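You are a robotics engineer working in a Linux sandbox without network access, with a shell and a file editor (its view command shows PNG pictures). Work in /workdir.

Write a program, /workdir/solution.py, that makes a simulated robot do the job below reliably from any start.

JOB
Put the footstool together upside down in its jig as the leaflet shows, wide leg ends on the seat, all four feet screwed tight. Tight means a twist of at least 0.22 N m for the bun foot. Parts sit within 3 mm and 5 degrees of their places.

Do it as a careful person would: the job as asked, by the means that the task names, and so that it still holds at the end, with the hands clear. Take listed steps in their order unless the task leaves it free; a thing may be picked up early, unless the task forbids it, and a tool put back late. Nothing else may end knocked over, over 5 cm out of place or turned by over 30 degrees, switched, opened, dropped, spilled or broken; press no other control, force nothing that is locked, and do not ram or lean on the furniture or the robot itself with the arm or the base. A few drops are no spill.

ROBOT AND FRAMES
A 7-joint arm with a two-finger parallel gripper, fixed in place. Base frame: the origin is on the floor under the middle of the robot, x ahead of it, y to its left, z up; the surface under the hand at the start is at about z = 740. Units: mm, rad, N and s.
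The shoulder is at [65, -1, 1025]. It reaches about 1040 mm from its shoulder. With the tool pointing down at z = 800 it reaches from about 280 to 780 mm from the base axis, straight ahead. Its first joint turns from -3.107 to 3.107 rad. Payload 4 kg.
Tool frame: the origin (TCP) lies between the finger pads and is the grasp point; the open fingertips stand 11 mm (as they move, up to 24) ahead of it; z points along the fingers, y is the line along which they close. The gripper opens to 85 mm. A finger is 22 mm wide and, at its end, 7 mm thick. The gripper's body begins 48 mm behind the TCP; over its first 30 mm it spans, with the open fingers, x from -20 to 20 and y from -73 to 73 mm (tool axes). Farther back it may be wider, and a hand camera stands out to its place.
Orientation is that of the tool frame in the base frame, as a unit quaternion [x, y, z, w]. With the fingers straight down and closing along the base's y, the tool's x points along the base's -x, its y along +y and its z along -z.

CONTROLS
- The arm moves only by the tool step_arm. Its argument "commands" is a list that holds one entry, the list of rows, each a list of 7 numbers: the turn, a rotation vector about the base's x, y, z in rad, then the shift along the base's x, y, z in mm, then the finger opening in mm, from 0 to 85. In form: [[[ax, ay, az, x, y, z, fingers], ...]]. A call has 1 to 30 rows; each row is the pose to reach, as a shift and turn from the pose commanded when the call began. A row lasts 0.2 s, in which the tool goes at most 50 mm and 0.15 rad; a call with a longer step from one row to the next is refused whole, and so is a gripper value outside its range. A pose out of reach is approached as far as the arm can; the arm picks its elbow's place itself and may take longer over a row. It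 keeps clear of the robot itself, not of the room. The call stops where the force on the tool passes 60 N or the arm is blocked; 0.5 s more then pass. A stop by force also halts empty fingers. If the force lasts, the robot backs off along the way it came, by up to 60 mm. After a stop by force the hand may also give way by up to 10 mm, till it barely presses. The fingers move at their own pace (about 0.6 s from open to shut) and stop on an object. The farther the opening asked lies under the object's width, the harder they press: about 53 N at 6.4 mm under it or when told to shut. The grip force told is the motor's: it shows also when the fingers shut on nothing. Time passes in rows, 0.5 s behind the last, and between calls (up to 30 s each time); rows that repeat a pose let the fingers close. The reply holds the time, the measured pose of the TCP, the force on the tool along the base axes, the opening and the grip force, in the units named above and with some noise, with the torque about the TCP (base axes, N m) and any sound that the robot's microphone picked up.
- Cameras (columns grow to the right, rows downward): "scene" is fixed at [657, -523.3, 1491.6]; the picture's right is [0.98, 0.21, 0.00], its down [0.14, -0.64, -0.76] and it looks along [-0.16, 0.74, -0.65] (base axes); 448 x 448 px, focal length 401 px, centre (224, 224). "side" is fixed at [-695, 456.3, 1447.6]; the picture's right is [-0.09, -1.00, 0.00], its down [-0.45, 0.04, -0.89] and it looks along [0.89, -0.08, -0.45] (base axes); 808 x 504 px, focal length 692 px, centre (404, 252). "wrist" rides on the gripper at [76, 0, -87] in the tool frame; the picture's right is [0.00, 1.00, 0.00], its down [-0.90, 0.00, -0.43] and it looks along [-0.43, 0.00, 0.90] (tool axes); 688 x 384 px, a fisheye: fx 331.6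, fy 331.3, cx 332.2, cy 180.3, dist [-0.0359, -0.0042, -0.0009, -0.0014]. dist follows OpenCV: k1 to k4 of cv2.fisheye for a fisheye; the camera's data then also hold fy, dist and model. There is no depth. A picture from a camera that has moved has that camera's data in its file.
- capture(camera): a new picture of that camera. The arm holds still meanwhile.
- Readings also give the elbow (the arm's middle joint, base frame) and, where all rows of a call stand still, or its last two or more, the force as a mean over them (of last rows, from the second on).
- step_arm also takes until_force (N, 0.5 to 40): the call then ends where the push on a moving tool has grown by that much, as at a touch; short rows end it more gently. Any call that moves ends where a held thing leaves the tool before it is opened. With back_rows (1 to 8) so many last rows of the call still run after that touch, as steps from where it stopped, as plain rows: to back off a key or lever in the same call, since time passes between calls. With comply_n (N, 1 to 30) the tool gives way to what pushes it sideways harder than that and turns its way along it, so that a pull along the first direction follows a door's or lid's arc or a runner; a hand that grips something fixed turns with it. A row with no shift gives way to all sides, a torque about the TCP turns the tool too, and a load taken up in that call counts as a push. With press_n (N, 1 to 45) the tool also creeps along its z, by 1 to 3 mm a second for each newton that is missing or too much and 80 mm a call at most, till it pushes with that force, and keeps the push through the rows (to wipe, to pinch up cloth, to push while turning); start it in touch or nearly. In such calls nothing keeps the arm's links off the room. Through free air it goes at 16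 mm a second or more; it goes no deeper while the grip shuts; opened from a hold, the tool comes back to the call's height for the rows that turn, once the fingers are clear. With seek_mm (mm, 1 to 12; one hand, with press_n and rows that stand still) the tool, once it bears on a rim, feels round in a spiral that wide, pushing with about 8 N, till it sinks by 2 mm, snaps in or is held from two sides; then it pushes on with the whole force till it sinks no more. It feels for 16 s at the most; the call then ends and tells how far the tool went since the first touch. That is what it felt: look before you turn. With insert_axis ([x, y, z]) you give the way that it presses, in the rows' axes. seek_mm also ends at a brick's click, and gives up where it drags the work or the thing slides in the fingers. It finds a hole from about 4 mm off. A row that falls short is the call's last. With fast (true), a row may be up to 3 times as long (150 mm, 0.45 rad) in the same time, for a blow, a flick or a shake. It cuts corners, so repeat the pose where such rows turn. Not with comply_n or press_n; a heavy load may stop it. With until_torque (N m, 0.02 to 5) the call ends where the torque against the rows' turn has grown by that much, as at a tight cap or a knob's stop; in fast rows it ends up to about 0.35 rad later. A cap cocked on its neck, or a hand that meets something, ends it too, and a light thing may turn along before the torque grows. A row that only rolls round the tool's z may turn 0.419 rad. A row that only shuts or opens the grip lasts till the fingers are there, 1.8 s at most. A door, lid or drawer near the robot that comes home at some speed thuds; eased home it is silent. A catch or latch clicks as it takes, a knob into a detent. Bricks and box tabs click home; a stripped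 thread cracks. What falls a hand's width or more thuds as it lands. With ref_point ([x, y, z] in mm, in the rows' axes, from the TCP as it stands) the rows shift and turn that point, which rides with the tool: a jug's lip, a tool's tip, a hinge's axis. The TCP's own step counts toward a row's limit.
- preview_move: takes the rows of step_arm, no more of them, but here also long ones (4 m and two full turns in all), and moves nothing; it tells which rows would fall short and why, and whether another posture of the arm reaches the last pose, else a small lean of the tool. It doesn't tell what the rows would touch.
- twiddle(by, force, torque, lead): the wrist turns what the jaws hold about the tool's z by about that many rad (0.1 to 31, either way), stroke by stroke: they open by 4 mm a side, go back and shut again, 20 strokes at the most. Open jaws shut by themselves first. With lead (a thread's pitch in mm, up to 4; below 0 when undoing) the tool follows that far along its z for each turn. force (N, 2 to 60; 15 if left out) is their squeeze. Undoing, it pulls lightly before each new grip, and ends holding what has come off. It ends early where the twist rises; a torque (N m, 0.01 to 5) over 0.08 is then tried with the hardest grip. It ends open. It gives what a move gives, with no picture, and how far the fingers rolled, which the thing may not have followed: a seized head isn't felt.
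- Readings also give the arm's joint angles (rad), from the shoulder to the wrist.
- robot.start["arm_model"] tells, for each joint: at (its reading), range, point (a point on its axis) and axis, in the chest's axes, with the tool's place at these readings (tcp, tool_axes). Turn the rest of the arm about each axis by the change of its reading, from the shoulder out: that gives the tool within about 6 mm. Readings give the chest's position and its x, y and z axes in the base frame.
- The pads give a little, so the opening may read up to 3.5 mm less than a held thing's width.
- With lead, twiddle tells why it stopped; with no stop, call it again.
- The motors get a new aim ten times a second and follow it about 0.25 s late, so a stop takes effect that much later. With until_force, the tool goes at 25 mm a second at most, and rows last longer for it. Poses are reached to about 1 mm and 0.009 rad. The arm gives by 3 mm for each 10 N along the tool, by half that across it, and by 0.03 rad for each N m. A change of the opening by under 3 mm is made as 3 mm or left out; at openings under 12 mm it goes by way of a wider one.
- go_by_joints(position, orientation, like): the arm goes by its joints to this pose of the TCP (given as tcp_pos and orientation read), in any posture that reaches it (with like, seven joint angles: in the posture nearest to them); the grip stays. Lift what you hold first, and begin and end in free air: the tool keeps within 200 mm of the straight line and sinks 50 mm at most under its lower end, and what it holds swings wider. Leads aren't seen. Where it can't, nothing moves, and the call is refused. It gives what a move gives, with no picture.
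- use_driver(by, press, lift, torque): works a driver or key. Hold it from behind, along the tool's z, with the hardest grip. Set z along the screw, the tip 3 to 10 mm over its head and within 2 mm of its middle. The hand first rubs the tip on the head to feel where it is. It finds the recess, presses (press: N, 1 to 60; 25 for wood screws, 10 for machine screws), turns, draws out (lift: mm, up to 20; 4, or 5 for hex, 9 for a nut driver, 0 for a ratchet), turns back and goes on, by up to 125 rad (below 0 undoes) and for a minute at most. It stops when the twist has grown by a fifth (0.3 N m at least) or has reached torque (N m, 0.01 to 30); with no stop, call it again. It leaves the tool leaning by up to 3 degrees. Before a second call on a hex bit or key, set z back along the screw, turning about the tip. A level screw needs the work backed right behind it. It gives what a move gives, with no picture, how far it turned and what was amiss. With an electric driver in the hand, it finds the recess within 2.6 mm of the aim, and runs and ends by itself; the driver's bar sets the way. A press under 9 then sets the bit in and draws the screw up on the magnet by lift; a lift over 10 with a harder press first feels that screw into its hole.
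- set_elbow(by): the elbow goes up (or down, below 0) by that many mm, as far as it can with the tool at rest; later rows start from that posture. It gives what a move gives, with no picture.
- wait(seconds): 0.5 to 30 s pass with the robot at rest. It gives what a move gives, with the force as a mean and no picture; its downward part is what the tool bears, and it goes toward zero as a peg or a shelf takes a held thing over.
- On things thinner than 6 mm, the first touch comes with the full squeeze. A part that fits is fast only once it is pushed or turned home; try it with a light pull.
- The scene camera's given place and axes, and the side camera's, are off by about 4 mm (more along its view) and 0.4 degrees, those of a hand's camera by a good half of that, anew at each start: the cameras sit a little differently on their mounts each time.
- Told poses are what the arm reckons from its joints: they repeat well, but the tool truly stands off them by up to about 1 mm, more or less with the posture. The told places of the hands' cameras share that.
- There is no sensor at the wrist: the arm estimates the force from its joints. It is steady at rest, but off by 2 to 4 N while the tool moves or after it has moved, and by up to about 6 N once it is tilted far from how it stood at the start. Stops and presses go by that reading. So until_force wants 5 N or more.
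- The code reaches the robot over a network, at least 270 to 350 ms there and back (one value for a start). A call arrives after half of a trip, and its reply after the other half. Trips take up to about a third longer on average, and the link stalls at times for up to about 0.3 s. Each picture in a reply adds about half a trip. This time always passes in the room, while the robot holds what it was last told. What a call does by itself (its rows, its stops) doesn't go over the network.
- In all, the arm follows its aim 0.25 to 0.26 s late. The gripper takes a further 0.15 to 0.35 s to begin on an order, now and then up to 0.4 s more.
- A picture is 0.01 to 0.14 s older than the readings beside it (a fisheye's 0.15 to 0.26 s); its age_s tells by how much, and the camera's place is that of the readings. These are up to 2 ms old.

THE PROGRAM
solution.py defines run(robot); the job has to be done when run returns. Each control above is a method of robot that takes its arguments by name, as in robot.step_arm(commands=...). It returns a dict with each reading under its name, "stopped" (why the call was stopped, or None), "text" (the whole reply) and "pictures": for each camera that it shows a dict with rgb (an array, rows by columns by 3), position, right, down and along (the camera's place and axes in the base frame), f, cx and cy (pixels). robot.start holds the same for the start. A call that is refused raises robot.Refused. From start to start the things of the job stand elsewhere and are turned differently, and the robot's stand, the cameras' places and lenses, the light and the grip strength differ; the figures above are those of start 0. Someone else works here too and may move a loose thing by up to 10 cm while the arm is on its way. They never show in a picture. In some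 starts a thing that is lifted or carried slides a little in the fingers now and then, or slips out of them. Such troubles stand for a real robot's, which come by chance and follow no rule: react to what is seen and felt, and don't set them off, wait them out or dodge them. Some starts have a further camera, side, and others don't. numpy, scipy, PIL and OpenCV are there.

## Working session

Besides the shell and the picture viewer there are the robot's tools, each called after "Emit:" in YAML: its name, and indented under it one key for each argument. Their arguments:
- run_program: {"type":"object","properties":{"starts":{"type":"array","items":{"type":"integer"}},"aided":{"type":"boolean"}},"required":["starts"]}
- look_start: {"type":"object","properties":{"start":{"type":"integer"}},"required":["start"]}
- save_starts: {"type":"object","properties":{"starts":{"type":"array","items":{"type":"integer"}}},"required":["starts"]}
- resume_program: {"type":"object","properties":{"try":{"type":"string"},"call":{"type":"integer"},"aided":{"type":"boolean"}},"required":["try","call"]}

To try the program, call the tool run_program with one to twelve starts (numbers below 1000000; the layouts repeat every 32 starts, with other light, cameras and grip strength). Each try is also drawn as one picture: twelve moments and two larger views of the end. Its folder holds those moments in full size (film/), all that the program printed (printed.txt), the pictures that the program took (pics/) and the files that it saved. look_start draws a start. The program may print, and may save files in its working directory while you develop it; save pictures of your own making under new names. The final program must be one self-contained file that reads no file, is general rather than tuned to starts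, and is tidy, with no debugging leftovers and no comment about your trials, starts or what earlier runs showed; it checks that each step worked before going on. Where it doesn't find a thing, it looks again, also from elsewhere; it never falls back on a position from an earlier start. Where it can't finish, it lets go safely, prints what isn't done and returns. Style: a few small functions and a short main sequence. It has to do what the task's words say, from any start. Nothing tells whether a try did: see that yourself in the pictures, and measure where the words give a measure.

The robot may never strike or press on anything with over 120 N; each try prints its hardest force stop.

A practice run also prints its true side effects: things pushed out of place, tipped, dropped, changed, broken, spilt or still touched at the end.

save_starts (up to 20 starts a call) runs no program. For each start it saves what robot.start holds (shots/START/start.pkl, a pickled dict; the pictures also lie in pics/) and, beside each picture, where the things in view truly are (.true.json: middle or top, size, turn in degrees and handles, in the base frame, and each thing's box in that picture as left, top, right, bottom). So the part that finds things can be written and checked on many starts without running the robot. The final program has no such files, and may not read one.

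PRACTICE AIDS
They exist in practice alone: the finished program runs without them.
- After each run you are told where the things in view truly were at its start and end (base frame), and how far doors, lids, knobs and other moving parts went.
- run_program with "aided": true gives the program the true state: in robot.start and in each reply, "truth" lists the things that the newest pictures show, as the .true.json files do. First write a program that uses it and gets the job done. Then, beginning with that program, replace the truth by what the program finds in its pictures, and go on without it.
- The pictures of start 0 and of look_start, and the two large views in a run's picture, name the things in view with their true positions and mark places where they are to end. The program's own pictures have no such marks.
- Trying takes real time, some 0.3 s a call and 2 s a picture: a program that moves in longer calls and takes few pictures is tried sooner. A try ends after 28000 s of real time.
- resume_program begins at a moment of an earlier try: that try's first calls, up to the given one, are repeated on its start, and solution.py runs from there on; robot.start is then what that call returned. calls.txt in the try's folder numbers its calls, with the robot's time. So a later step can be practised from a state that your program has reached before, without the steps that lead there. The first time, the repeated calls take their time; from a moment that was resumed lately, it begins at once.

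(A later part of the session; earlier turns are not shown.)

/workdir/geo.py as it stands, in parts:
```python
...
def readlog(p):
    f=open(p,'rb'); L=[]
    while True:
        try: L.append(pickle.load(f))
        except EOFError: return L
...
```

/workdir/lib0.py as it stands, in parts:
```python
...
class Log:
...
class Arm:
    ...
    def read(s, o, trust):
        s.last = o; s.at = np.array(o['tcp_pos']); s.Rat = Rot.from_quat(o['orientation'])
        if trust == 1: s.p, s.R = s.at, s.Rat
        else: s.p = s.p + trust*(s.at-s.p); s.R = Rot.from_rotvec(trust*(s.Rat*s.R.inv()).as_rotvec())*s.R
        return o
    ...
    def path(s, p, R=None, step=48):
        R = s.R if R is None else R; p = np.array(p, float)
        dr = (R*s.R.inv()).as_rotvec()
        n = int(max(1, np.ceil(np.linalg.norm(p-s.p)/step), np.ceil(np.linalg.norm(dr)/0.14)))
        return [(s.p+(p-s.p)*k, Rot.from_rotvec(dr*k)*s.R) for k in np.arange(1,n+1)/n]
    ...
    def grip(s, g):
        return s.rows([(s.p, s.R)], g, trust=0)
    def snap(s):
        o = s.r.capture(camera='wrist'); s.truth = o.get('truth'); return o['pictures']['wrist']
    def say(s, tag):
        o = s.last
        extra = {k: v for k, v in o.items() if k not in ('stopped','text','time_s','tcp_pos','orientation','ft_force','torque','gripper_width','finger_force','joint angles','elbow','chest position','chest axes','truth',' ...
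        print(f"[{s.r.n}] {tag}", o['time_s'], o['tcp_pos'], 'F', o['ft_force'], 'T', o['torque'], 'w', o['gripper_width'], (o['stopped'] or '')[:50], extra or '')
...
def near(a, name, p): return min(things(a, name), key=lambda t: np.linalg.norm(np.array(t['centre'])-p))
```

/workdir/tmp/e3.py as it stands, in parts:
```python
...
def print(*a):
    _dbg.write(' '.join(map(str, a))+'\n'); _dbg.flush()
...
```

View /workdir/tmp/a.png

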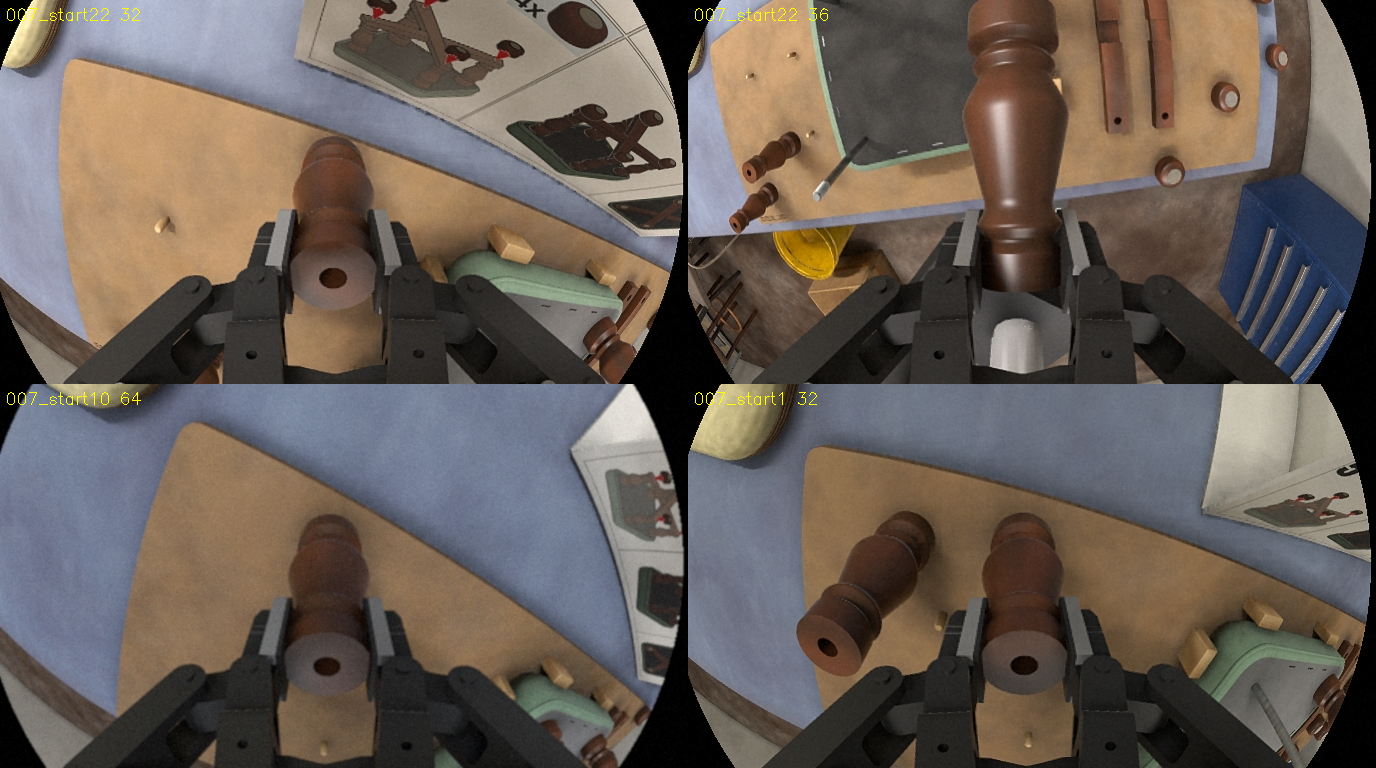

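```bash
cd /workdir && ls && cat lib0.py && cat tmp/e3.py
```

```text
geo.py
lib0.py
pics
runs
shots
solution.py
start0
tmp
import numpy as np, pickle, time, cv2
from scipy.spatial.transform import Rotation as Rot
np.set_printoptions(precision=2, suppress=True, linewidth=200)
UP = np.array([0., 0., 1.])
SHOULDER = np.array([60., 0., 1025.])
FLIP = Rot.from_matrix(np.diag([1., -1., -1.]))

def wrap(a): return (a + np.pi) % (2*np.pi) - np.pi
def heading(p): return np.arctan2(p[1]-SHOULDER[1], p[0]-SHOULDER[0])
def level(a): return np.array([np.cos(a), np.sin(a), 0.])
def hand(yaw, lean=0., toward=0.):
    return Rot.from_rotvec(-lean*level(toward+np.pi/2)) * Rot.from_euler('z', yaw) * FLIP
def polar(p, R):
    h = heading(p); L = Rot.from_euler('z', -h) * R
    z = L.apply(UP); c = np.cross(-UP, z); s = np.linalg.norm(c)
    swing = c / max(s, 1e-9) * np.arctan2(s, -z[2])
    yaw = (Rot.from_rotvec(-swing) * L * FLIP.inv()).as_rotvec()[2]
    return np.array([np.hypot(*(p-SHOULDER)[:2]), h, p[2], yaw, *swing[:2]])
def unpolar(q):
    p = SHOULDER*[1,1,0] + q[0]*level(q[1]) + q[2]*UP
    return p, Rot.from_euler('z', q[1]) * Rot.from_rotvec([q[4], q[5], 0]) * Rot.from_euler('z', q[3]) * FLIP

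class Log:
    def __init__(s, robot):
        s.r = robot; s.start = robot.start; s.Refused = robot.Refused; s.n = 0; s.f = open('log.pkl', 'wb')
        pickle.dump(('start', {}, s.start), s.f)
    def __getattr__(s, name):
        def call(**kw):
            o = getattr(s.r, name)(**kw); s.n += 1
            pickle.dump((name, kw, o), s.f); s.f.flush()
            return o
        return call

class Arm:
    def __init__(s, robot):
        s.r = robot; s.g = 85; s.read(robot.start, 1)
    def read(s, o, trust):
        s.last = o; s.at = np.array(o['tcp_pos']); s.Rat = Rot.from_quat(o['orientation'])
        if trust == 1: s.p, s.R = s.at, s.Rat
        else: s.p = s.p + trust*(s.at-s.p); s.R = Rot.from_rotvec(trust*(s.Rat*s.R.inv()).as_rotvec())*s.R
        return o
    def rows(s, poses, g=None, trust=0.3, **kw):
        s.g = s.g if g is None else g
        rows = [[*map(float, (R*s.R.inv()).as_rotvec()), *map(float, p-s.p), float(s.g)] for p, R in poses]
        o = s.r.step_arm(commands=[rows], **kw)
        s.p, s.R = poses[-1]
        far = np.linalg.norm(s.p-o['tcp_pos']) > 4
        return s.read(o, 1 if o['stopped'] or 'press_n' in kw or far else trust)
    def path(s, p, R=None, step=48):
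        R = s.R if R is None else R; p = np.array(p, float)
        dr = (R*s.R.inv()).as_rotvec()
        n = int(max(1, np.ceil(np.linalg.norm(p-s.p)/step), np.ceil(np.linalg.norm(dr)/0.14)))
        return [(s.p+(p-s.p)*k, Rot.from_rotvec(dr*k)*s.R) for k in np.arange(1,n+1)/n]
    def line(s, p, R=None, g=None, step=48, **kw):
        return s.rows(s.path(p, R, step), g, **kw)
    def arc(s, p, R, g=None):
        p = np.array(p, float)
        for _ in range(3):
            a, b = polar(s.p, s.R), polar(p, R)
            for n in range(1, 200):
                P = [unpolar(a+(b-a)*k/n) for k in range(n+1)]
                if all(np.linalg.norm(x[0]-y[0]) < 49 and (x[1]*y[1].inv()).magnitude() < 0.147 for x, y in zip(P, P[1:])): break
            o = s.rows(P[1:31], g)
            if n <= 30 or o['stopped']: return o
    def grip(s, g):
        return s.rows([(s.p, s.R)], g, trust=0)
    def snap(s):
        o = s.r.capture(camera='wrist'); s.truth = o.get('truth'); return o['pictures']['wrist']
    def say(s, tag):
        o = s.last
        extra = {k: v for k, v in o.items() if k not in ('stopped','text','time_s','tcp_pos','orientation','ft_force','torque','gripper_width','finger_force','joint angles','elbow','chest position','chest axes','truth','pictures',"joints allow a turn about the tool's z of") and not k.startswith('stopped in')}
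        print(f"[{s.r.n}] {tag}", o['time_s'], o['tcp_pos'], 'F', o['ft_force'], 'T', o['torque'], 'w', o['gripper_width'], (o['stopped'] or '')[:50], extra or '')
    def home(s, p, R):
        s.line([*s.p[:2], max(s.p[2], 1100)])
        h = heading(p)
        s.read(s.r.go_by_joints(position=list(map(float,p)), orientation=list(map(float,R.as_quat())), like=[float(-h), 0.3, 0, 1.3, 0, 1.5, 0]), 1)
        s.say('home')
CAM = np.array([75.8, 0, -86.6])
def reaches(p, R): return np.linalg.norm(p - 309.5*R.apply(UP) - SHOULDER) < 715
def view(target, yaw, dist, lean=0., off=0.3):
    while True:
        R = hand(yaw, lean, heading(target))
        p = target - R.apply(CAM + dist*np.array([-np.sin(off), 0, np.cos(off)]))
        if reaches(p, R): return p, R
        lean += 0.05
def seat_of(T):
    st=[t for t in T if 'stretcher' in t['name']][1]
    yaw=np.radians(st['yaw'])
    return np.array([*st['centre'][:2], 808])+10*level(yaw)+260*level(yaw+np.pi/2), yaw
def things(a, name): return [t for t in a.truth if name in t['name']]
def near(a, name, p): return min(things(a, name), key=lambda t: np.linalg.norm(np.array(t['centre'])-p))
_dbg = open('dbg.txt', 'w')
def print(*a):
    _dbg.write(' '.join(map(str, a))+'\n'); _dbg.flush()
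def brief(t): return (t['centre'], t['yaw'], t['tilt'])
def pick(a, name, p, dz, width, ok, yaw=None, along=0):
    for k in range(5):
        t = near(a, name, p); p = np.array(t['centre'])
        y = heading(p) if yaw is None else yaw
        if yaw is not None: y = yaw + wrap(2*(np.radians(t['yaw'])-yaw))/2
        g = p + dz*UP + along*level(y); lean = 0
        while not reaches(g+[0,0,60], hand(y, lean, heading(p))): lean += 0.05
        R = hand(y, lean, heading(p))
        if a.p[2] < 1000: a.line([*a.p[:2], 1010])
        a.arc([*g[:2], 1010], R, width); a.line(g+[0,0,75], R); a.snap()
        if np.linalg.norm(np.array(near(a, name, p)['centre'])-p) > 1: print('moved at hover', brief(near(a, name, p))); continue
        a.line(g, R, step=30); a.say('at'); a.snap()
        if np.linalg.norm(np.array(near(a, name, p)['centre'])-p) > 1: print('moved at grasp', brief(near(a, name, p))); continue
        a.grip(0); a.say('grip'); a.snap(); print(brief(near(a, name, p)), 'lean', lean)
        if ok[0] < a.last['gripper_width'] < ok[1]: return lean > 0 or t['tilt'] % 180 > 3
        a.grip(width)
    raise RuntimeError('no pick')
def lost(a, name):
    if a.last['gripper_width'] < 10:
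        a.say('LOST'); a.grip(85); a.line([*a.p[:2], 1100]); a.snap(); print([brief(t) for t in things(a, name)]); return True
def wiggle(a, zgoal):
    for r in (1., 2., 3.):
        if a.at[2] < zgoal: return
        p, R = a.p, a.R
        a.rows([(p+r*level(k*np.pi/3), R) for k in range(7)]+[(p, R)], press_n=8); a.say(f'wiggle {r}')
def run(robot):
    a = Arm(Log(robot)); a.truth = T = robot.start['truth']
    c, yaw = seat_of(T); u, v = level(yaw), level(yaw+np.pi/2)
    a.home(*view(c, yaw, 400, 0.3)); a.snap()
    for tg, y, d, lean in [(c, yaw-1.57, 340, 0), (c, yaw, 330, -0.05), (c, yaw+1.57, 340, 0)]:
        a.arc(*view(tg, y, d, lean)); a.snap()
    rods = [c + 78*i*u + 78*j*v + 140*UP for i, j in ((1,-1),(-1,-1),(1,1),(-1,1))]
    free = lambda name: [np.array(t['centre']) for t in things(a, name) if not (np.abs((np.array(t['centre'])-c)[:2]).max() < 125 and t['centre'][2] > 855) and t['centre'][2] > 700]
    for rod in rods:
        for k in range(3):
            L = [p for p in free(' leg') if p[2] > 800]
            if not L: return
            pick(a, ' leg', min(L, key=lambda p: np.linalg.norm(p-c)), 49, 55, (27, 32))
            a.line(a.p+[0,0,225])
            if lost(a, ' leg'): continue
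            R = hand(heading(rod)); t = rod+[0,0,104+8]
            a.arc(t+[0,0,15], R)
            if lost(a, ' leg'): continue
            a.line(t, R); a.say('over'); a.snap(); print(brief(near(a, ' leg', a.p-[0,0,49])), rod)
            a.line(t-[0,0,22], R, step=5, until_force=7); a.say('down')
            if a.last['stopped']:
                a.rows([(a.p, a.R)]*2, press_n=8, seek_mm=5); a.say('seek')
            a.line([*a.p[:2], 913], R, step=25); a.say('down2')
            a.grip(55); a.line([*a.p[:2], 1010], R); a.snap(); print(brief(near(a, ' leg', rod)))
            break
    for tilt, d in ((0, -np.pi/4), (180, np.pi/4)):
        for k in range(3):
            S = [t for t in things(a, 'stretcher') if t['tilt'] == tilt and t['centre'][2] < 800]
            if not S: return
            pick(a, 'stretcher', np.array(S[0]['centre']), 18, 55, (23, 28), yaw, 45)
            a.line(a.p+[0,0,215])
            if lost(a, 'stretcher'): continue
            R = hand(yaw+d); t = c*[1,1,0]+45*level(yaw+d)+[0,0,948+26+8]
            a.arc(t+[0,0,11], R)
            if lost(a, 'stretcher'): continue
            a.line(t, R); a.say('over'); a.snap(); print(brief(near(a, 'stretcher', a.p)), c)
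            a.line([*t[:2], 918+26-5], R, step=5, until_force=8); a.say('down'); a.snap(); print(brief(near(a, 'stretcher', a.p)))
            wiggle(a, 918+26+1.5); a.snap(); print(brief(near(a, 'stretcher', a.p)))
            a.grip(55); a.line([*a.p[:2], 1040], R); a.snap(); print(brief(near(a, 'stretcher', c+[0,0,120])))
            break
    for n, rod in enumerate(rods):
        for k in range(5):
            L = free('bun')
            if not L: return
            odd = pick(a, 'bun', min(L, key=lambda p: np.linalg.norm(p[:2])), 14, 65, (37, 44))
            if odd:
                z = a.p[2]; lean = np.arccos(-a.R.apply(UP)[2]); a.line(a.p+[0,0,60]); s = c-40*u-230*v; s[2] = 785
                R = Rot.from_euler('z', heading(s)-heading(a.p))*a.R
                a.arc(s+[0,0,50], R); a.snap(); a.line(s, R, step=25); a.grip(65); a.line(s+[0,0,60]); a.snap(); print('parked', brief(near(a, 'bun', s))); continue
            a.line(a.p+[0,0,215])
            if lost(a, 'bun'): continue
            R = hand(heading(rod)); t = rod+[0,(0,0,1.5,3)[n],28+8]
            a.arc(t+[0,0,11], R)
            if lost(a, 'bun'): continue
            a.line(t, R); a.say('over'); a.snap(); print(brief(near(a, 'bun', a.p)), rod)
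            a.line(t-[0,0,22], R, step=4, until_force=7); a.say('down'); a.snap(); print(brief(near(a, 'bun', a.p)))
            if n > 0:
                a.rows([(a.p, a.R)]*2, press_n=8, seek_mm=4); a.say('seek'); a.snap(); print(brief(near(a, 'bun', a.p)))
            for j in range(4):
                o = a.read(a.r.twiddle(by=20, force=25, torque=0.4, lead=1.25), 1); a.g = o['gripper_width']; a.say('twiddle'); print(o['text'].split('chest axes')[1].split('\n', 1)[-1], o['joint angles'])
                a.snap(); print(brief(near(a, 'bun', a.p)))
                if near(a, 'bun', a.p)['centre'][2] < 949 and ('twist' in o['text'] or 'torque ag' in o['text']): break
            a.grip(65); a.line([*a.p[:2], 1050]); a.snap(); print(brief(near(a, 'bun', rod)))
            break
    a.arc(*view(c+[0,0,100], yaw, 300, 0.3)); a.snap()
```

```bash
cd /workdir && cat geo.py && cat tmp/m.py && cat tmp/show.py tmp/sheet.py && ls runs runs/007_start9 && tail -20 runs/007_start9/calls.txt
```

```text
import numpy as np, cv2, json, pickle, glob
from scipy.spatial.transform import Rotation as Rot
from scipy.optimize import least_squares
def load(path):
    d=json.load(open(path.replace('.png','.json'))); d['rgb']=cv2.imread(path)[:,:,::-1].copy(); return d
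def axes(p):
    A=np.array([p['right'],p['down'],p['along']],float); u,_,v=np.linalg.svd(A); return u@v
def project(p,X):
    c=(np.asarray(X,float)-p['position'])@axes(p).T
    if 'dist' not in p: return c[...,:2]/c[...,2:]*p['f']+[p['cx'],p['cy']]
    r=np.hypot(c[...,0],c[...,1])+1e-9; t=np.arctan2(r,c[...,2]); k=p['dist']
    td=t*(1+k[0]*t**2+k[1]*t**4+k[2]*t**6+k[3]*t**8)
    return c[...,:2]*(td/r)[...,None]*[p['f'],p['fy']]+[p['cx'],p['cy']]
def ray(p,uv):
    q=(np.asarray(uv,float)-[p['cx'],p['cy']])/[p['f'],p.get('fy',p['f'])]
    if 'dist' not in p: c=np.concatenate([q,np.ones_like(q[...,:1])],-1)
    else:
        td=np.hypot(q[...,0],q[...,1])+1e-9; t=td.copy(); k=p['dist']
        for _ in range(8): t=td/(1+k[0]*t**2+k[1]*t**4+k[2]*t**6+k[3]*t**8)
        c=np.concatenate([q*(np.sin(t)/td)[...,None],np.cos(t)[...,None]],-1)
    c=c@axes(p); return c/np.linalg.norm(c,axis=-1,keepdims=True)
def onz(p,uv,z):
    d=ray(p,uv); return p['position']+d*((z-p['position'][2])/d[...,2:])
def ortho(p,o,a,b,wa,wb,s):
    """plane picture: centre o, columns along a, rows along b"""
    i,j=np.meshgrid(np.arange(-wa,wa+1e-6,s),np.arange(-wb,wb+1e-6,s))
    X=np.array(o,float)+i[...,None]*np.array(a,float)+j[...,None]*np.array(b,float)
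    uv=project(p,X).astype('f4'); return cv2.remap(p['rgb'],uv[...,0],uv[...,1],cv2.INTER_CUBIC)
def grid(im,wa,wb,s,step=5):
    im=im.copy()
    for k in np.arange(-(wa//step)*step,wa+1,step):
        x=int(round((k+wa)/s)); cv2.line(im,(x,0),(x,12 if k%10 else 20),(0,255,255),1)
        if k%10==0: cv2.putText(im,f'{k:g}',(x-8,32),0,0.35,(0,255,255),1)
    for k in np.arange(-(wb//step)*step,wb+1,step):
        y=int(round((k+wb)/s)); cv2.line(im,(0,y),(12 if k%10 else 20,y),(0,255,255),1)
        if k%10==0: cv2.putText(im,f'{k:g}',(22,y+4),0,0.35,(0,255,255),1)
    return im
def save(n,im): cv2.imwrite(n,im[:,:,::-1] if im.ndim==3 else im)
def readlog(p):
    f=open(p,'rb'); L=[]
    while True:
        try: L.append(pickle.load(f))
        except EOFError: return L
def truth0(s):
    T={}
    for c in ('scene','side','wrist'):
        for th in json.load(open(f'shots/{s%32}/pics/000_{c}.true.json'))['things']: T[(th['name'],tuple(th['centre']))]=th
    return list(T.values())
def trueseat(s):
    st=[t for t in truth0(s) if 'stretcher' in t['name']][1]
    yaw=np.radians(st['yaw']); u=np.array([np.cos(yaw),np.sin(yaw)]); v=np.array([-u[1],u[0]])
    return np.array(st['centre'][:2])+10*u+260*v, yaw
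import sys; sys.path.insert(0,'.')
from geo import *
import time
np.set_printoptions(precision=2,suppress=True,linewidth=200)
def tones(rgb):
    c=np.log(cv2.GaussianBlur(rgb.astype('f4'),(0,0),0.6)+6)
    return np.dstack([c[...,0]-c[...,1],c[...,2]-c[...,1],c.mean(2)])
def sample(p,im,X):
    uv=project(p,X).astype('f4'); return cv2.remap(im,uv[...,0],uv[...,1],cv2.INTER_LINEAR,borderValue=0)
def find_seat(p):
    s=4.
    x,y=np.meshgrid(np.arange(-300,1300,s),np.arange(-1000,1000,s))
    t=tones(p['rgb']); r,b,l=t.transpose(2,0,1)
    green=np.clip((np.minimum(-r,-b)-0.02)/0.07,0,1)
    grey=np.clip(1.5-np.hypot(r,b)/0.12,0,1)*(l<4.9)*(l>3.2)
    tan=np.clip(1.6-np.hypot(r-.2,b+.3)/.13,0,1)
    M=sample(p,np.dstack([green,grey,tan]).astype('f4'),np.dstack([x,y,x*0+806]))
    best=[]
    i,j=np.meshgrid(*[np.arange(-36,37)*s]*2)
    for yaw in np.radians(np.arange(0,90,3)):
        u,v=i*np.cos(yaw)+j*np.sin(yaw),j*np.cos(yaw)-i*np.sin(yaw)
        d=np.hypot(np.maximum(abs(u)-85,0),np.maximum(abs(v)-85,0))
        ring=((d>21)&(d<31)).astype('f4'); inner=(d<15).astype('f4')
        f=lambda im,k: cv2.filter2D(im,-1,k/k.sum())
        S=np.maximum(f(M[...,0],ring)-f(M[...,0],inner*(d>0)),0)*f(M[...,1],inner)
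        k=S.argmax(); best.append((S.flat[k],x.flat[k],y.flat[k],yaw))
    sc,cx,cy,yaw=max(best)
    a,b=np.meshgrid(np.arange(-200,150,10.),np.arange(-430,440,10.))
    B=[sample(p,tan.astype('f4'),Rot.from_euler('z',yaw+k*np.pi/2).apply(np.dstack([a,b,a*0]).reshape(-1,3)).reshape(*a.shape,3)+[cx,cy,752]).mean() for k in range(4)]
    return sc,cx,cy,yaw+np.argmax(B)*np.pi/2,np.sort(B)[::-1]
for s in range(32):
    P=pickle.load(open(f'shots/{s}/start.pkl','rb'))['pictures']
    c,yaw=trueseat(s); out=[]
    for cam in ('scene','side','wrist'):
        t=time.time(); sc,cx,cy,y,B=find_seat(P[cam])
        out.append(f"{sc:.2f} {cx-c[0]:5.0f} {cy-c[1]:5.0f} {(np.degrees(y-yaw)+180)%360-180:4.0f} {B[0]:.2f} {B[1]:.2f}")
    print(s,' | '.join(out))
print(time.time()-t)
import sys; sys.path.insert(0,'.')
from geo import *
L=readlog(f'runs/{sys.argv[1]}/log.pkl')
for i in range(int(sys.argv[2]),min(len(L),int(sys.argv[3])+1)):
    n,kw,o=L[i]
    if n=='capture': continue
    k={a:b for a,b in kw.items() if a!='commands'}
    tail=o['text'].split('chest axes')[-1].split('\n',1)[1:] 
    print(i,n[:7],len(kw['commands'][0]) if 'commands' in kw else '',k or '',o.get('time_s'),o.get('tcp_pos'),o.get('ft_force'),'tz',o.get('torque',[0,0,0])[2],'w',o.get('gripper_width'),o.get('finger_force'),(tail[0].replace('\n',' | ')[:int(sys.argv[4]) if len(sys.argv)>4 else 110] if tail else ''))
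import sys; sys.path.insert(0,'.')
from geo import *
def sheet(items,cols=3,scale=.9,out='tmp/a.png'):
    ims=[]; C={}
    for run,n in items:
        if run not in C: C[run]=readlog(f'runs/{run}/log.pkl')
        im=list(C[run][n][2]['pictures'].values())[0]['rgb'][:,:,::-1]
        im=cv2.resize(im,(int(688*scale),int(384*scale)),interpolation=cv2.INTER_AREA)
        cv2.putText(im,f'{run} {n}',(5,20),0,.55,(0,255,255),1); ims.append(im)
    while len(ims)%cols: ims.append(ims[0]*0)
    cv2.imwrite(out,np.vstack([np.hstack(ims[i:i+cols]) for i in range(0,len(ims),cols)]))
if __name__=='__main__':
    items=[]
    for a in sys.argv[1:]:
        r,ns=a.split(':'); items+=[(r,int(n)) for n in ns.split(',')]
    sheet(items,3 if len(items)>4 else 2,.85 if len(items)>4 else 1)
runs:
003_start13
004_start1
005_start1
006_start0
006_start13
006_start20
006_start30
007_start1
007_start10
007_start22
007_start24
007_start26
007_start9

runs/007_start9:
calls.txt
dbg.txt
film
film.png
log.pkl
pics
printed.txt
solution.py
108 162.8 s step_arm
109 163.2 s capture
110 165.8 s step_arm
111 166.1 s capture
112 168.1 s step_arm
113 169.5 s step_arm
114 169.9 s capture
115 173.3 s step_arm
116 174.9 s step_arm
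117 175.3 s capture
118 176.9 s step_arm
119 177.2 s capture
120 179.6 s step_arm
121 179.9 s capture
122 182.1 s step_arm
123 184.6 s step_arm
124 185.6 s step_arm
125 185.9 s capture
126 188.4 s step_arm
127 188.8 s capture
```

```bash
cd /workdir && python3 tmp/show.py 007_start9 118 127 200; tail -12 runs/007_start9/dbg.txt; cat runs/007_start9/printed.txt | tail -20; python3 - <<'E'
import sys; sys.path.insert(0,'.')
from geo import *
L=readlog('runs/007_start9/log.pkl')
print(L[126][2]['text'])
print(L[127][2]['text'])
print([ (t) for t in L[127][2]['truth'] if 'bun' in t['name']])
E
```

```text
118 step_ar 3  176.9 [269.2, -282.5, 780.0] [-0.3, 1.2, -0.2] tz -0.07 w 64.7 0.0 
120 step_ar 1  179.6 [269.8, -281.6, 780.4] [-0.3, 1.0, 0.1] tz -0.1 w 41.2 39.5 
122 step_ar 5  182.1 [269.4, -281.5, 995.9] [-0.3, -0.4, -1.7] tz -0.27 w 41.2 40.0 
123 step_ar 8  184.6 [538.7, -107.2, 994.3] [0.2, 0.7, -0.3] tz 0.01 w 41.2 40.0 
124 step_ar 1  185.6 [538.0, -108.3, 984.4] [-0.1, 0.5, 0.8] tz 0.0 w 41.2 40.0 
126 step_ar 6 {'until_force': 7} 188.4 [538.3, -108.3, 967.3] [-0.5, 0.0, 0.7] tz -0.2 w 41.2 39.7 stopped in row 6: the force on the tool changed by as much as was asked; the commanded pose now lies on the row's line, as far along as the tool got
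[108] down 162.8 [492.4, 2.2, 950.9] F [-0.9, 0.3, -1.9] T [0.01, 0.03, -0.09] w 26.1 stopped in row 9: the force on the tool changed by 
([460.0, -30.0, 934.0], 45.0, 179)
[110] wiggle 1.0 165.8 [493.2, 2.4, 944.3] F [-0.2, 0.0, 9.0] T [0.17, 0.13, -0.14] w 26.1  
([461.0, -30.0, 926.0], 45.0, 180)
([460.0, -30.0, 926.0], -45.0, 0)
[118] at 176.9 [269.2, -282.5, 780.0] F [-0.3, 1.2, -0.2] T [0.11, 0.02, -0.07] w 64.7  
[120] grip 179.6 [269.8, -281.6, 780.4] F [-0.3, 1.0, 0.1] T [-0.09, 0.15, -0.1] w 41.2  {'mean force': [-0.26, 0.85, -0.02]}
([270.0, -281.0, 766.0], 46.0, 0) lean 0
[124] over 185.6 [538.0, -108.3, 984.4] F [-0.1, 0.5, 0.8] T [0.05, 0.15, 0.0] w 41.2  
([538.0, -108.0, 970.0], 87.0, 0) [ 538. -108.  948.]
[126] down 188.4 [538.3, -108.3, 967.3] F [-0.5, 0.0, 0.7] T [0.1, 0.23, -0.2] w 41.2 stopped in row 6: the force on the tool changed by 
([538.0, -108.0, 953.0], 87.0, 0)
Traceback (most recent call last):
  File "solution.py", line 180, in run
    o = a.read(a.r.twiddle(by=20, force=25, torque=0.4, lead=1.25), 1); a.g = o['gripper_width']; a.say('twiddle'); print(o['text'].split('chest axes')[1].split('\n', 1)[-1], o['joint angles'])
               ~~~~~~~~~~~^^^^^^^^^^^^^^^^^^^^^^^^^^^^^^^^^^^^^^^^
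  File "solution.py", line 29, in call
    o = getattr(s.r, name)(**kw); s.n += 1
Refused: the controller broke the call off; the robot may have moved
time_s: 188.4
tcp_pos: [538.3, -108.3, 967.3]
orientation: [0.994, -0.112, 0.0, -0.001]
ft_force: [-0.5, 0.0, 0.7]
torque: [0.1, 0.23, -0.2]
gripper_width: 41.2
finger_force: 39.7
joint angles: [-0.368, 0.508, -0.227, 1.457, 0.115, 1.19, -0.096]
elbow: [248.0, -79.1, 1393.0]
joints allow a turn about the tool's z of: [4.014, -3.84]
chest position: [-0.0, -0.0, 1025.0]
chest axes: [[1.0, 0.0, 0.0], [0.0, 1.0, 0.0], [0.0, 0.0, 1.0]]
stopped in row 6: the force on the tool changed by as much as was asked; the commanded pose now lies on the row's line, as far along as the tool got
taken
[{'name': 'bun foot', 'centre': [293.0, -362.0, 766.0], 'size': [42.0, 42.0, 28.0], 'yaw': 146.0, 'tilt': 0, 'foot_top_z': [752.0, 780.0]}, {'name': 'bun foot', 'centre': [375.0, -501.0, 754.0], 'size': [42.0, 42.0, 28.0], 'yaw': 93.0, 'tilt': 0, 'foot_top_z': [740.0, 768.0]}, {'name': 'bun foot', 'centre': [538.0, -108.0, 953.0], 'size': [42.0, 42.0, 28.0], 'yaw': 87.0, 'tilt': 0, 'foot_top_z': [939.0, 967.0]}, {'name': 'bun foot', 'centre': [561.0, -444.0, 766.0], 'size': [42.0, 42.0, 28.0], 'yaw': -100.0, 'tilt': 0, 'foot_top_z': [752.0, 780.0]}]
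```

```bash
cd /workdir && cat > tmp/e4.py <<'E'
_dbg = open('dbg.txt', 'w')
def print(*a):
    _dbg.write(' '.join(map(str, a))+'\n'); _dbg.flush()
def brief(t): return (t['centre'], t['yaw'], t['tilt'])
def roll(a, by, **kw):
    n = int(np.ceil(abs(by)/0.41))
    rows = [[0, 0, float(-by*k/n), 0, 0, 0, float(a.g)] for k in range(1, n+1)]
    t = time.time()
    o = a.read(a.r.step_arm(commands=[rows], **kw), 1); a.say(f'roll {by} {kw}'); print('   ', o['joint angles'][6], o["joints allow a turn about the tool's z of"], o['stopped'], round(time.time()-t))
    return o
def run(robot):
    r = Log(robot)
    robot.start.update(r.wait(seconds=0.5))
    a = Arm(r); a.g = 0
    def show():
        a.snap(); print('   ', brief(near(a, 'bun', a.p)))
    show()
    o = roll(a, 3.4, press_n=5, until_torque=0.3); show()
    for k in range(7):
        if o['stopped']: break
        a.grip(52); a.say('open'); roll(a, -6.8); a.grip(0); a.say('shut'); show()
        o = roll(a, 6.8, press_n=5, until_torque=0.3); show()
    a.read(r.wait(seconds=1), 1); a.say('wait')
    a.grip(52); a.read(r.wait(seconds=1), 1); a.say('open'); show()
    t = time.time()
    o = a.read(r.twiddle(by=2, force=25, torque=0.35, lead=1.25), 1); a.say('twiddle'); print(o['text'], time.time()-t); show()
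E
cat lib0.py tmp/e4.py > solution.py
```

```text
(no output)
```

Emit:
resume_program:
  try: "runs/007_start9"
  call: 127
  aided: true

```text
start 9: the program ran to its end; ended at 208 s after 10 calls; force stops 0; side effects: none; picture: runs/008_start9/film.png
truly, at the start (base frame, mm): turned stool leg middle [377.0, 350.0, 807.0], turned -103.0 degrees; turned stool leg middle [547.0, 205.0, 807.0], turned 23.0 degrees; turned stool leg middle [338.0, 280.0, 807.0], turned -35.0 degrees; turned stool leg middle [491.0, 269.0, 807.0], turned -99.0 degrees; notched stretcher middle [450.0, -225.0, 760.0], turned 0.0 degrees; notched stretcher middle [450.0, -290.0, 760.0], turned 0.0 degrees; bun foot middle [293.0, -362.0, 766.0], turned 146.0 degrees; bun foot middle [375.0, -501.0, 754.0], turned 93.0 degrees; bun foot middle [269.0, -282.0, 766.0], turned 46.0 degrees; bun foot middle [561.0, -444.0, 766.0], turned -100.0 degrees; padded stool top middle [460.0, -30.0, 850.0], turned -90.0 degrees; stool jig middle [430.0, -30.0, 761.0], turned -90.0 degrees; footstool leaflet middle [745.0, 61.0, 873.0], turned -87.0 degrees
truly, at the end (base frame, mm): turned stool leg middle [382.0, 48.0, 863.0], turned -142.0 degrees; turned stool leg middle [538.0, -107.0, 863.0], turned -12.0 degrees; turned stool leg middle [539.0, 47.0, 863.0], turned -74.0 degrees; turned stool leg middle [382.0, -108.0, 863.0], turned -149.0 degrees; notched stretcher middle [460.0, -30.0, 926.0], turned -45.0 degrees; notched stretcher middle [461.0, -30.0, 926.0], turned 45.0 degrees; bun foot middle [293.0, -362.0, 766.0], turned 146.0 degrees; bun foot middle [375.0, -501.0, 754.0], turned 93.0 degrees; bun foot middle [538.0, -108.0, 952.0],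 turned -50.0 degrees; bun foot middle [561.0, -444.0, 766.0], turned -100.0 degrees; padded stool top middle [460.0, -30.0, 850.0], turned -90.0 degrees; stool jig middle [430.0, -30.0, 761.0], turned -90.0 degrees; footstool leaflet middle [745.0, 61.0, 873.0], turned -87.0 degrees; staple strip middle [844.0, -317.0, 749.0], turned -93.0 degrees; staple box middle [841.0, -343.0, 754.0], turned -95.0 degrees; staple strip middle [845.0, -343.0, 749.0], turned -96.0 degrees
```

```bash
cd /workdir; cat runs/008_start9/dbg.txt; python3 tmp/show.py 008_start9 0 12 300
```

```text
    ([538.0, -108.0, 953.0], 87.0, 0)
[3] roll 3.4 {'press_n': 5, 'until_torque': 0.3} 192.5 [538.3, -108.5, 967.2] F [0.5, -0.1, 1.1] T [0.02, 0.38, -0.07] w 41.2 stopped in row 2: the torque grew by the amount as 
    -0.438 [3.491, -4.363] stopped in row 2: the torque grew by the amount asked; the commanded pose is now the measured one 19
    ([538.0, -108.0, 953.0], 64.0, 0)
[5] wait 194.9 [538.3, -108.5, 967.2] F [0.3, 0.2, 0.9] T [0.03, 0.39, -0.07] w 41.2  {'mean force': [0.28, 0.19, 0.88]}
[7] open 198.3 [538.4, -108.5, 967.2] F [0.2, 0.1, 0.8] T [0.04, 0.38, -0.04] w 52.5  {'mean force': [0.17, 0.16, 0.79]}
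    ([538.0, -108.0, 953.0], 64.0, 0)
[9] twiddle 207.1 [537.6, -108.1, 966.8] F [0.9, -0.4, 0.2] T [0.11, 0.42, -0.07] w 61.2  {'mean force': [0.34, -0.5, 0.22], 'fingers rolled': 2.007, 'strokes': 2}
time_s: 207.1
tcp_pos: [537.6, -108.1, 966.8]
orientation: [-0.26, 0.966, -0.001, -0.001]
ft_force: [0.9, -0.4, 0.2]
mean force: [0.34, -0.5, 0.22]
torque: [0.11, 0.42, -0.07]
gripper_width: 61.2
finger_force: 0.0
joint angles: [0.075, 0.513, 0.475, 1.482, -0.239, 1.204, -2.183]
elbow: [269.0, 10.1, 1390.3]
chest position: [-0.0, -0.0, 1025.0]
chest axes: [[1.0, 0.0, 0.0], [0.0, 1.0, 0.0], [0.0, 0.0, 1.0]]
fingers rolled: 2.007
strokes: 2 82.17465901374817
    ([538.0, -108.0, 952.0], -50.0, 0)
0 start   188.8 [538.4, -108.4, 967.3] [-0.3, 0.0, 0.5] tz -0.19 w 41.2 39.3 
1 wait  {'seconds': 0.5} 190.3 [538.4, -108.4, 967.3] [-0.4, -0.1, 0.3] tz -0.2 w 41.2 39.1 
3 step_ar 9 {'press_n': 5, 'until_torque': 0.3} 192.5 [538.3, -108.5, 967.2] [0.5, -0.1, 1.1] tz -0.07 w 41.2 39.5 stopped in row 2: the torque grew by the amount asked; the commanded pose is now the measured one
5 wait  {'seconds': 1} 194.9 [538.3, -108.5, 967.2] [0.3, 0.2, 0.9] tz -0.07 w 41.2 39.4 
6 step_ar 1  196.3 [538.3, -108.5, 967.2] [0.2, 0.2, 0.8] tz -0.05 w 52.5 0.1 
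7 wait  {'seconds': 1} 198.3 [538.4, -108.5, 967.2] [0.2, 0.1, 0.8] tz -0.04 w 52.5 0.2 
9 twiddle  {'by': 2, 'force': 25, 'torque': 0.35, 'lead': 1.25} 207.1 [537.6, -108.1, 966.8] [0.9, -0.4, 0.2] tz -0.07 w 61.2 0.0 fingers rolled: 2.007 | strokes: 2
```

```bash
cd /workdir && cat > tmp/e4.py <<'E'
_dbg = open('dbg.txt', 'w')
def print(*a):
    _dbg.write(' '.join(map(str, a))+'\n'); _dbg.flush()
def brief(t): return (t['centre'], t['yaw'], t['tilt'])
def roll(a, by, dz=0, per=0.41, **kw):
    n = int(np.ceil(abs(by)/per))
    rows = [[0, 0, float(-by*k/n), 0, 0, dz*k/n, float(a.g)] for k in range(1, n+1)]
    t = time.time()
    o = a.read(a.r.step_arm(commands=[rows], **kw), 1); a.say(f'roll {by} {kw}'); print('   ', o['finger_force'], o['joint angles'][6], o["joints allow a turn about the tool's z of"], o['stopped'], round(time.time()-t))
    return o
def run(robot):
    r = Log(robot)
    a = Arm(r); a.g = 0
    def show():
        a.snap(); print('   ', brief(near(a, 'bun', a.p)))
    show()
    o = roll(a, 3.4, press_n=5, until_torque=0.5); show()
    for k in range(6):
        if o['stopped']: break
        a.grip(52); a.say('open')
        try: roll(a, -6.8, per=1.2, fast=True)
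        except robot.Refused as e:
            print(e); roll(a, -6.8)
        a.grip(39.5); a.say('shut'); show()
        try: o = roll(a, 6.8, dz=-1.35, until_torque=0.5)
        except robot.Refused as e:
            print(e); o = roll(a, 6.8, until_torque=0.5)
        show()
    a.read(r.wait(seconds=1), 1); a.say('wait')
    a.grip(52); a.read(r.wait(seconds=1), 1); a.say('open'); show()
    o = a.read(r.twiddle(by=2, force=25, torque=0.35, lead=1.25), 1); a.say('twiddle'); print(o['text']); show()
E
cat lib0.py tmp/e4.py > solution.py
```

```text
(no output)
```

Emit:
resume_program:
  try: "runs/007_start9"
  call: 127
  aided: true

```text
start 9: the program ran to its end; ended at 285 s after 37 calls; force stops 0; side effects: none; picture: runs/009_start9/film.png
truly, at the start (base frame, mm): turned stool leg middle [377.0, 350.0, 807.0], turned -103.0 degrees; turned stool leg middle [547.0, 205.0, 807.0], turned 23.0 degrees; turned stool leg middle [338.0, 280.0, 807.0], turned -35.0 degrees; turned stool leg middle [491.0, 269.0, 807.0], turned -99.0 degrees; notched stretcher middle [450.0, -225.0, 760.0], turned 0.0 degrees; notched stretcher middle [450.0, -290.0, 760.0], turned 0.0 degrees; bun foot middle [293.0, -362.0, 766.0], turned 146.0 degrees; bun foot middle [375.0, -501.0, 754.0], turned 93.0 degrees; bun foot middle [269.0, -282.0, 766.0], turned 46.0 degrees; bun foot middle [561.0, -444.0, 766.0], turned -100.0 degrees; padded stool top middle [460.0, -30.0, 850.0], turned -90.0 degrees; stool jig middle [430.0, -30.0, 761.0], turned -90.0 degrees; footstool leaflet middle [745.0, 61.0, 873.0], turned -87.0 degrees
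truly, at the end (base frame, mm): turned stool leg middle [383.0, 48.0, 863.0], turned -142.0 degrees; turned stool leg middle [538.0, -107.0, 863.0], turned -12.0 degrees; turned stool leg middle [539.0, 47.0, 863.0], turned -74.0 degrees; turned stool leg middle [382.0, -108.0, 863.0], turned -149.0 degrees; notched stretcher middle [461.0, -30.0, 926.0], turned -45.0 degrees; notched stretcher middle [461.0, -30.0, 926.0], turned 45.0 degrees; bun foot middle [293.0, -362.0, 766.0], turned 146.0 degrees; bun foot middle [375.0, -501.0, 754.0], turned 93.0 degrees; bun foot middle [538.0, -108.0, 948.0], turned 66.0 degrees; bun foot middle [561.0, -444.0, 766.0], turned -100.0 degrees; padded stool top middle [460.0, -30.0, 850.0], turned -90.0 degrees; stool jig middle [430.0, -30.0, 761.0], turned -90.0 degrees; footstool leaflet middle [745.0, 61.0, 873.0], turned -87.0 degrees; staple strip middle [844.0, -317.0, 749.0], turned -93.0 degrees; staple box middle [841.0, -343.0, 754.0], turned -95.0 degrees; staple strip middle [845.0, -343.0, 749.0], turned -96.0 degrees
```

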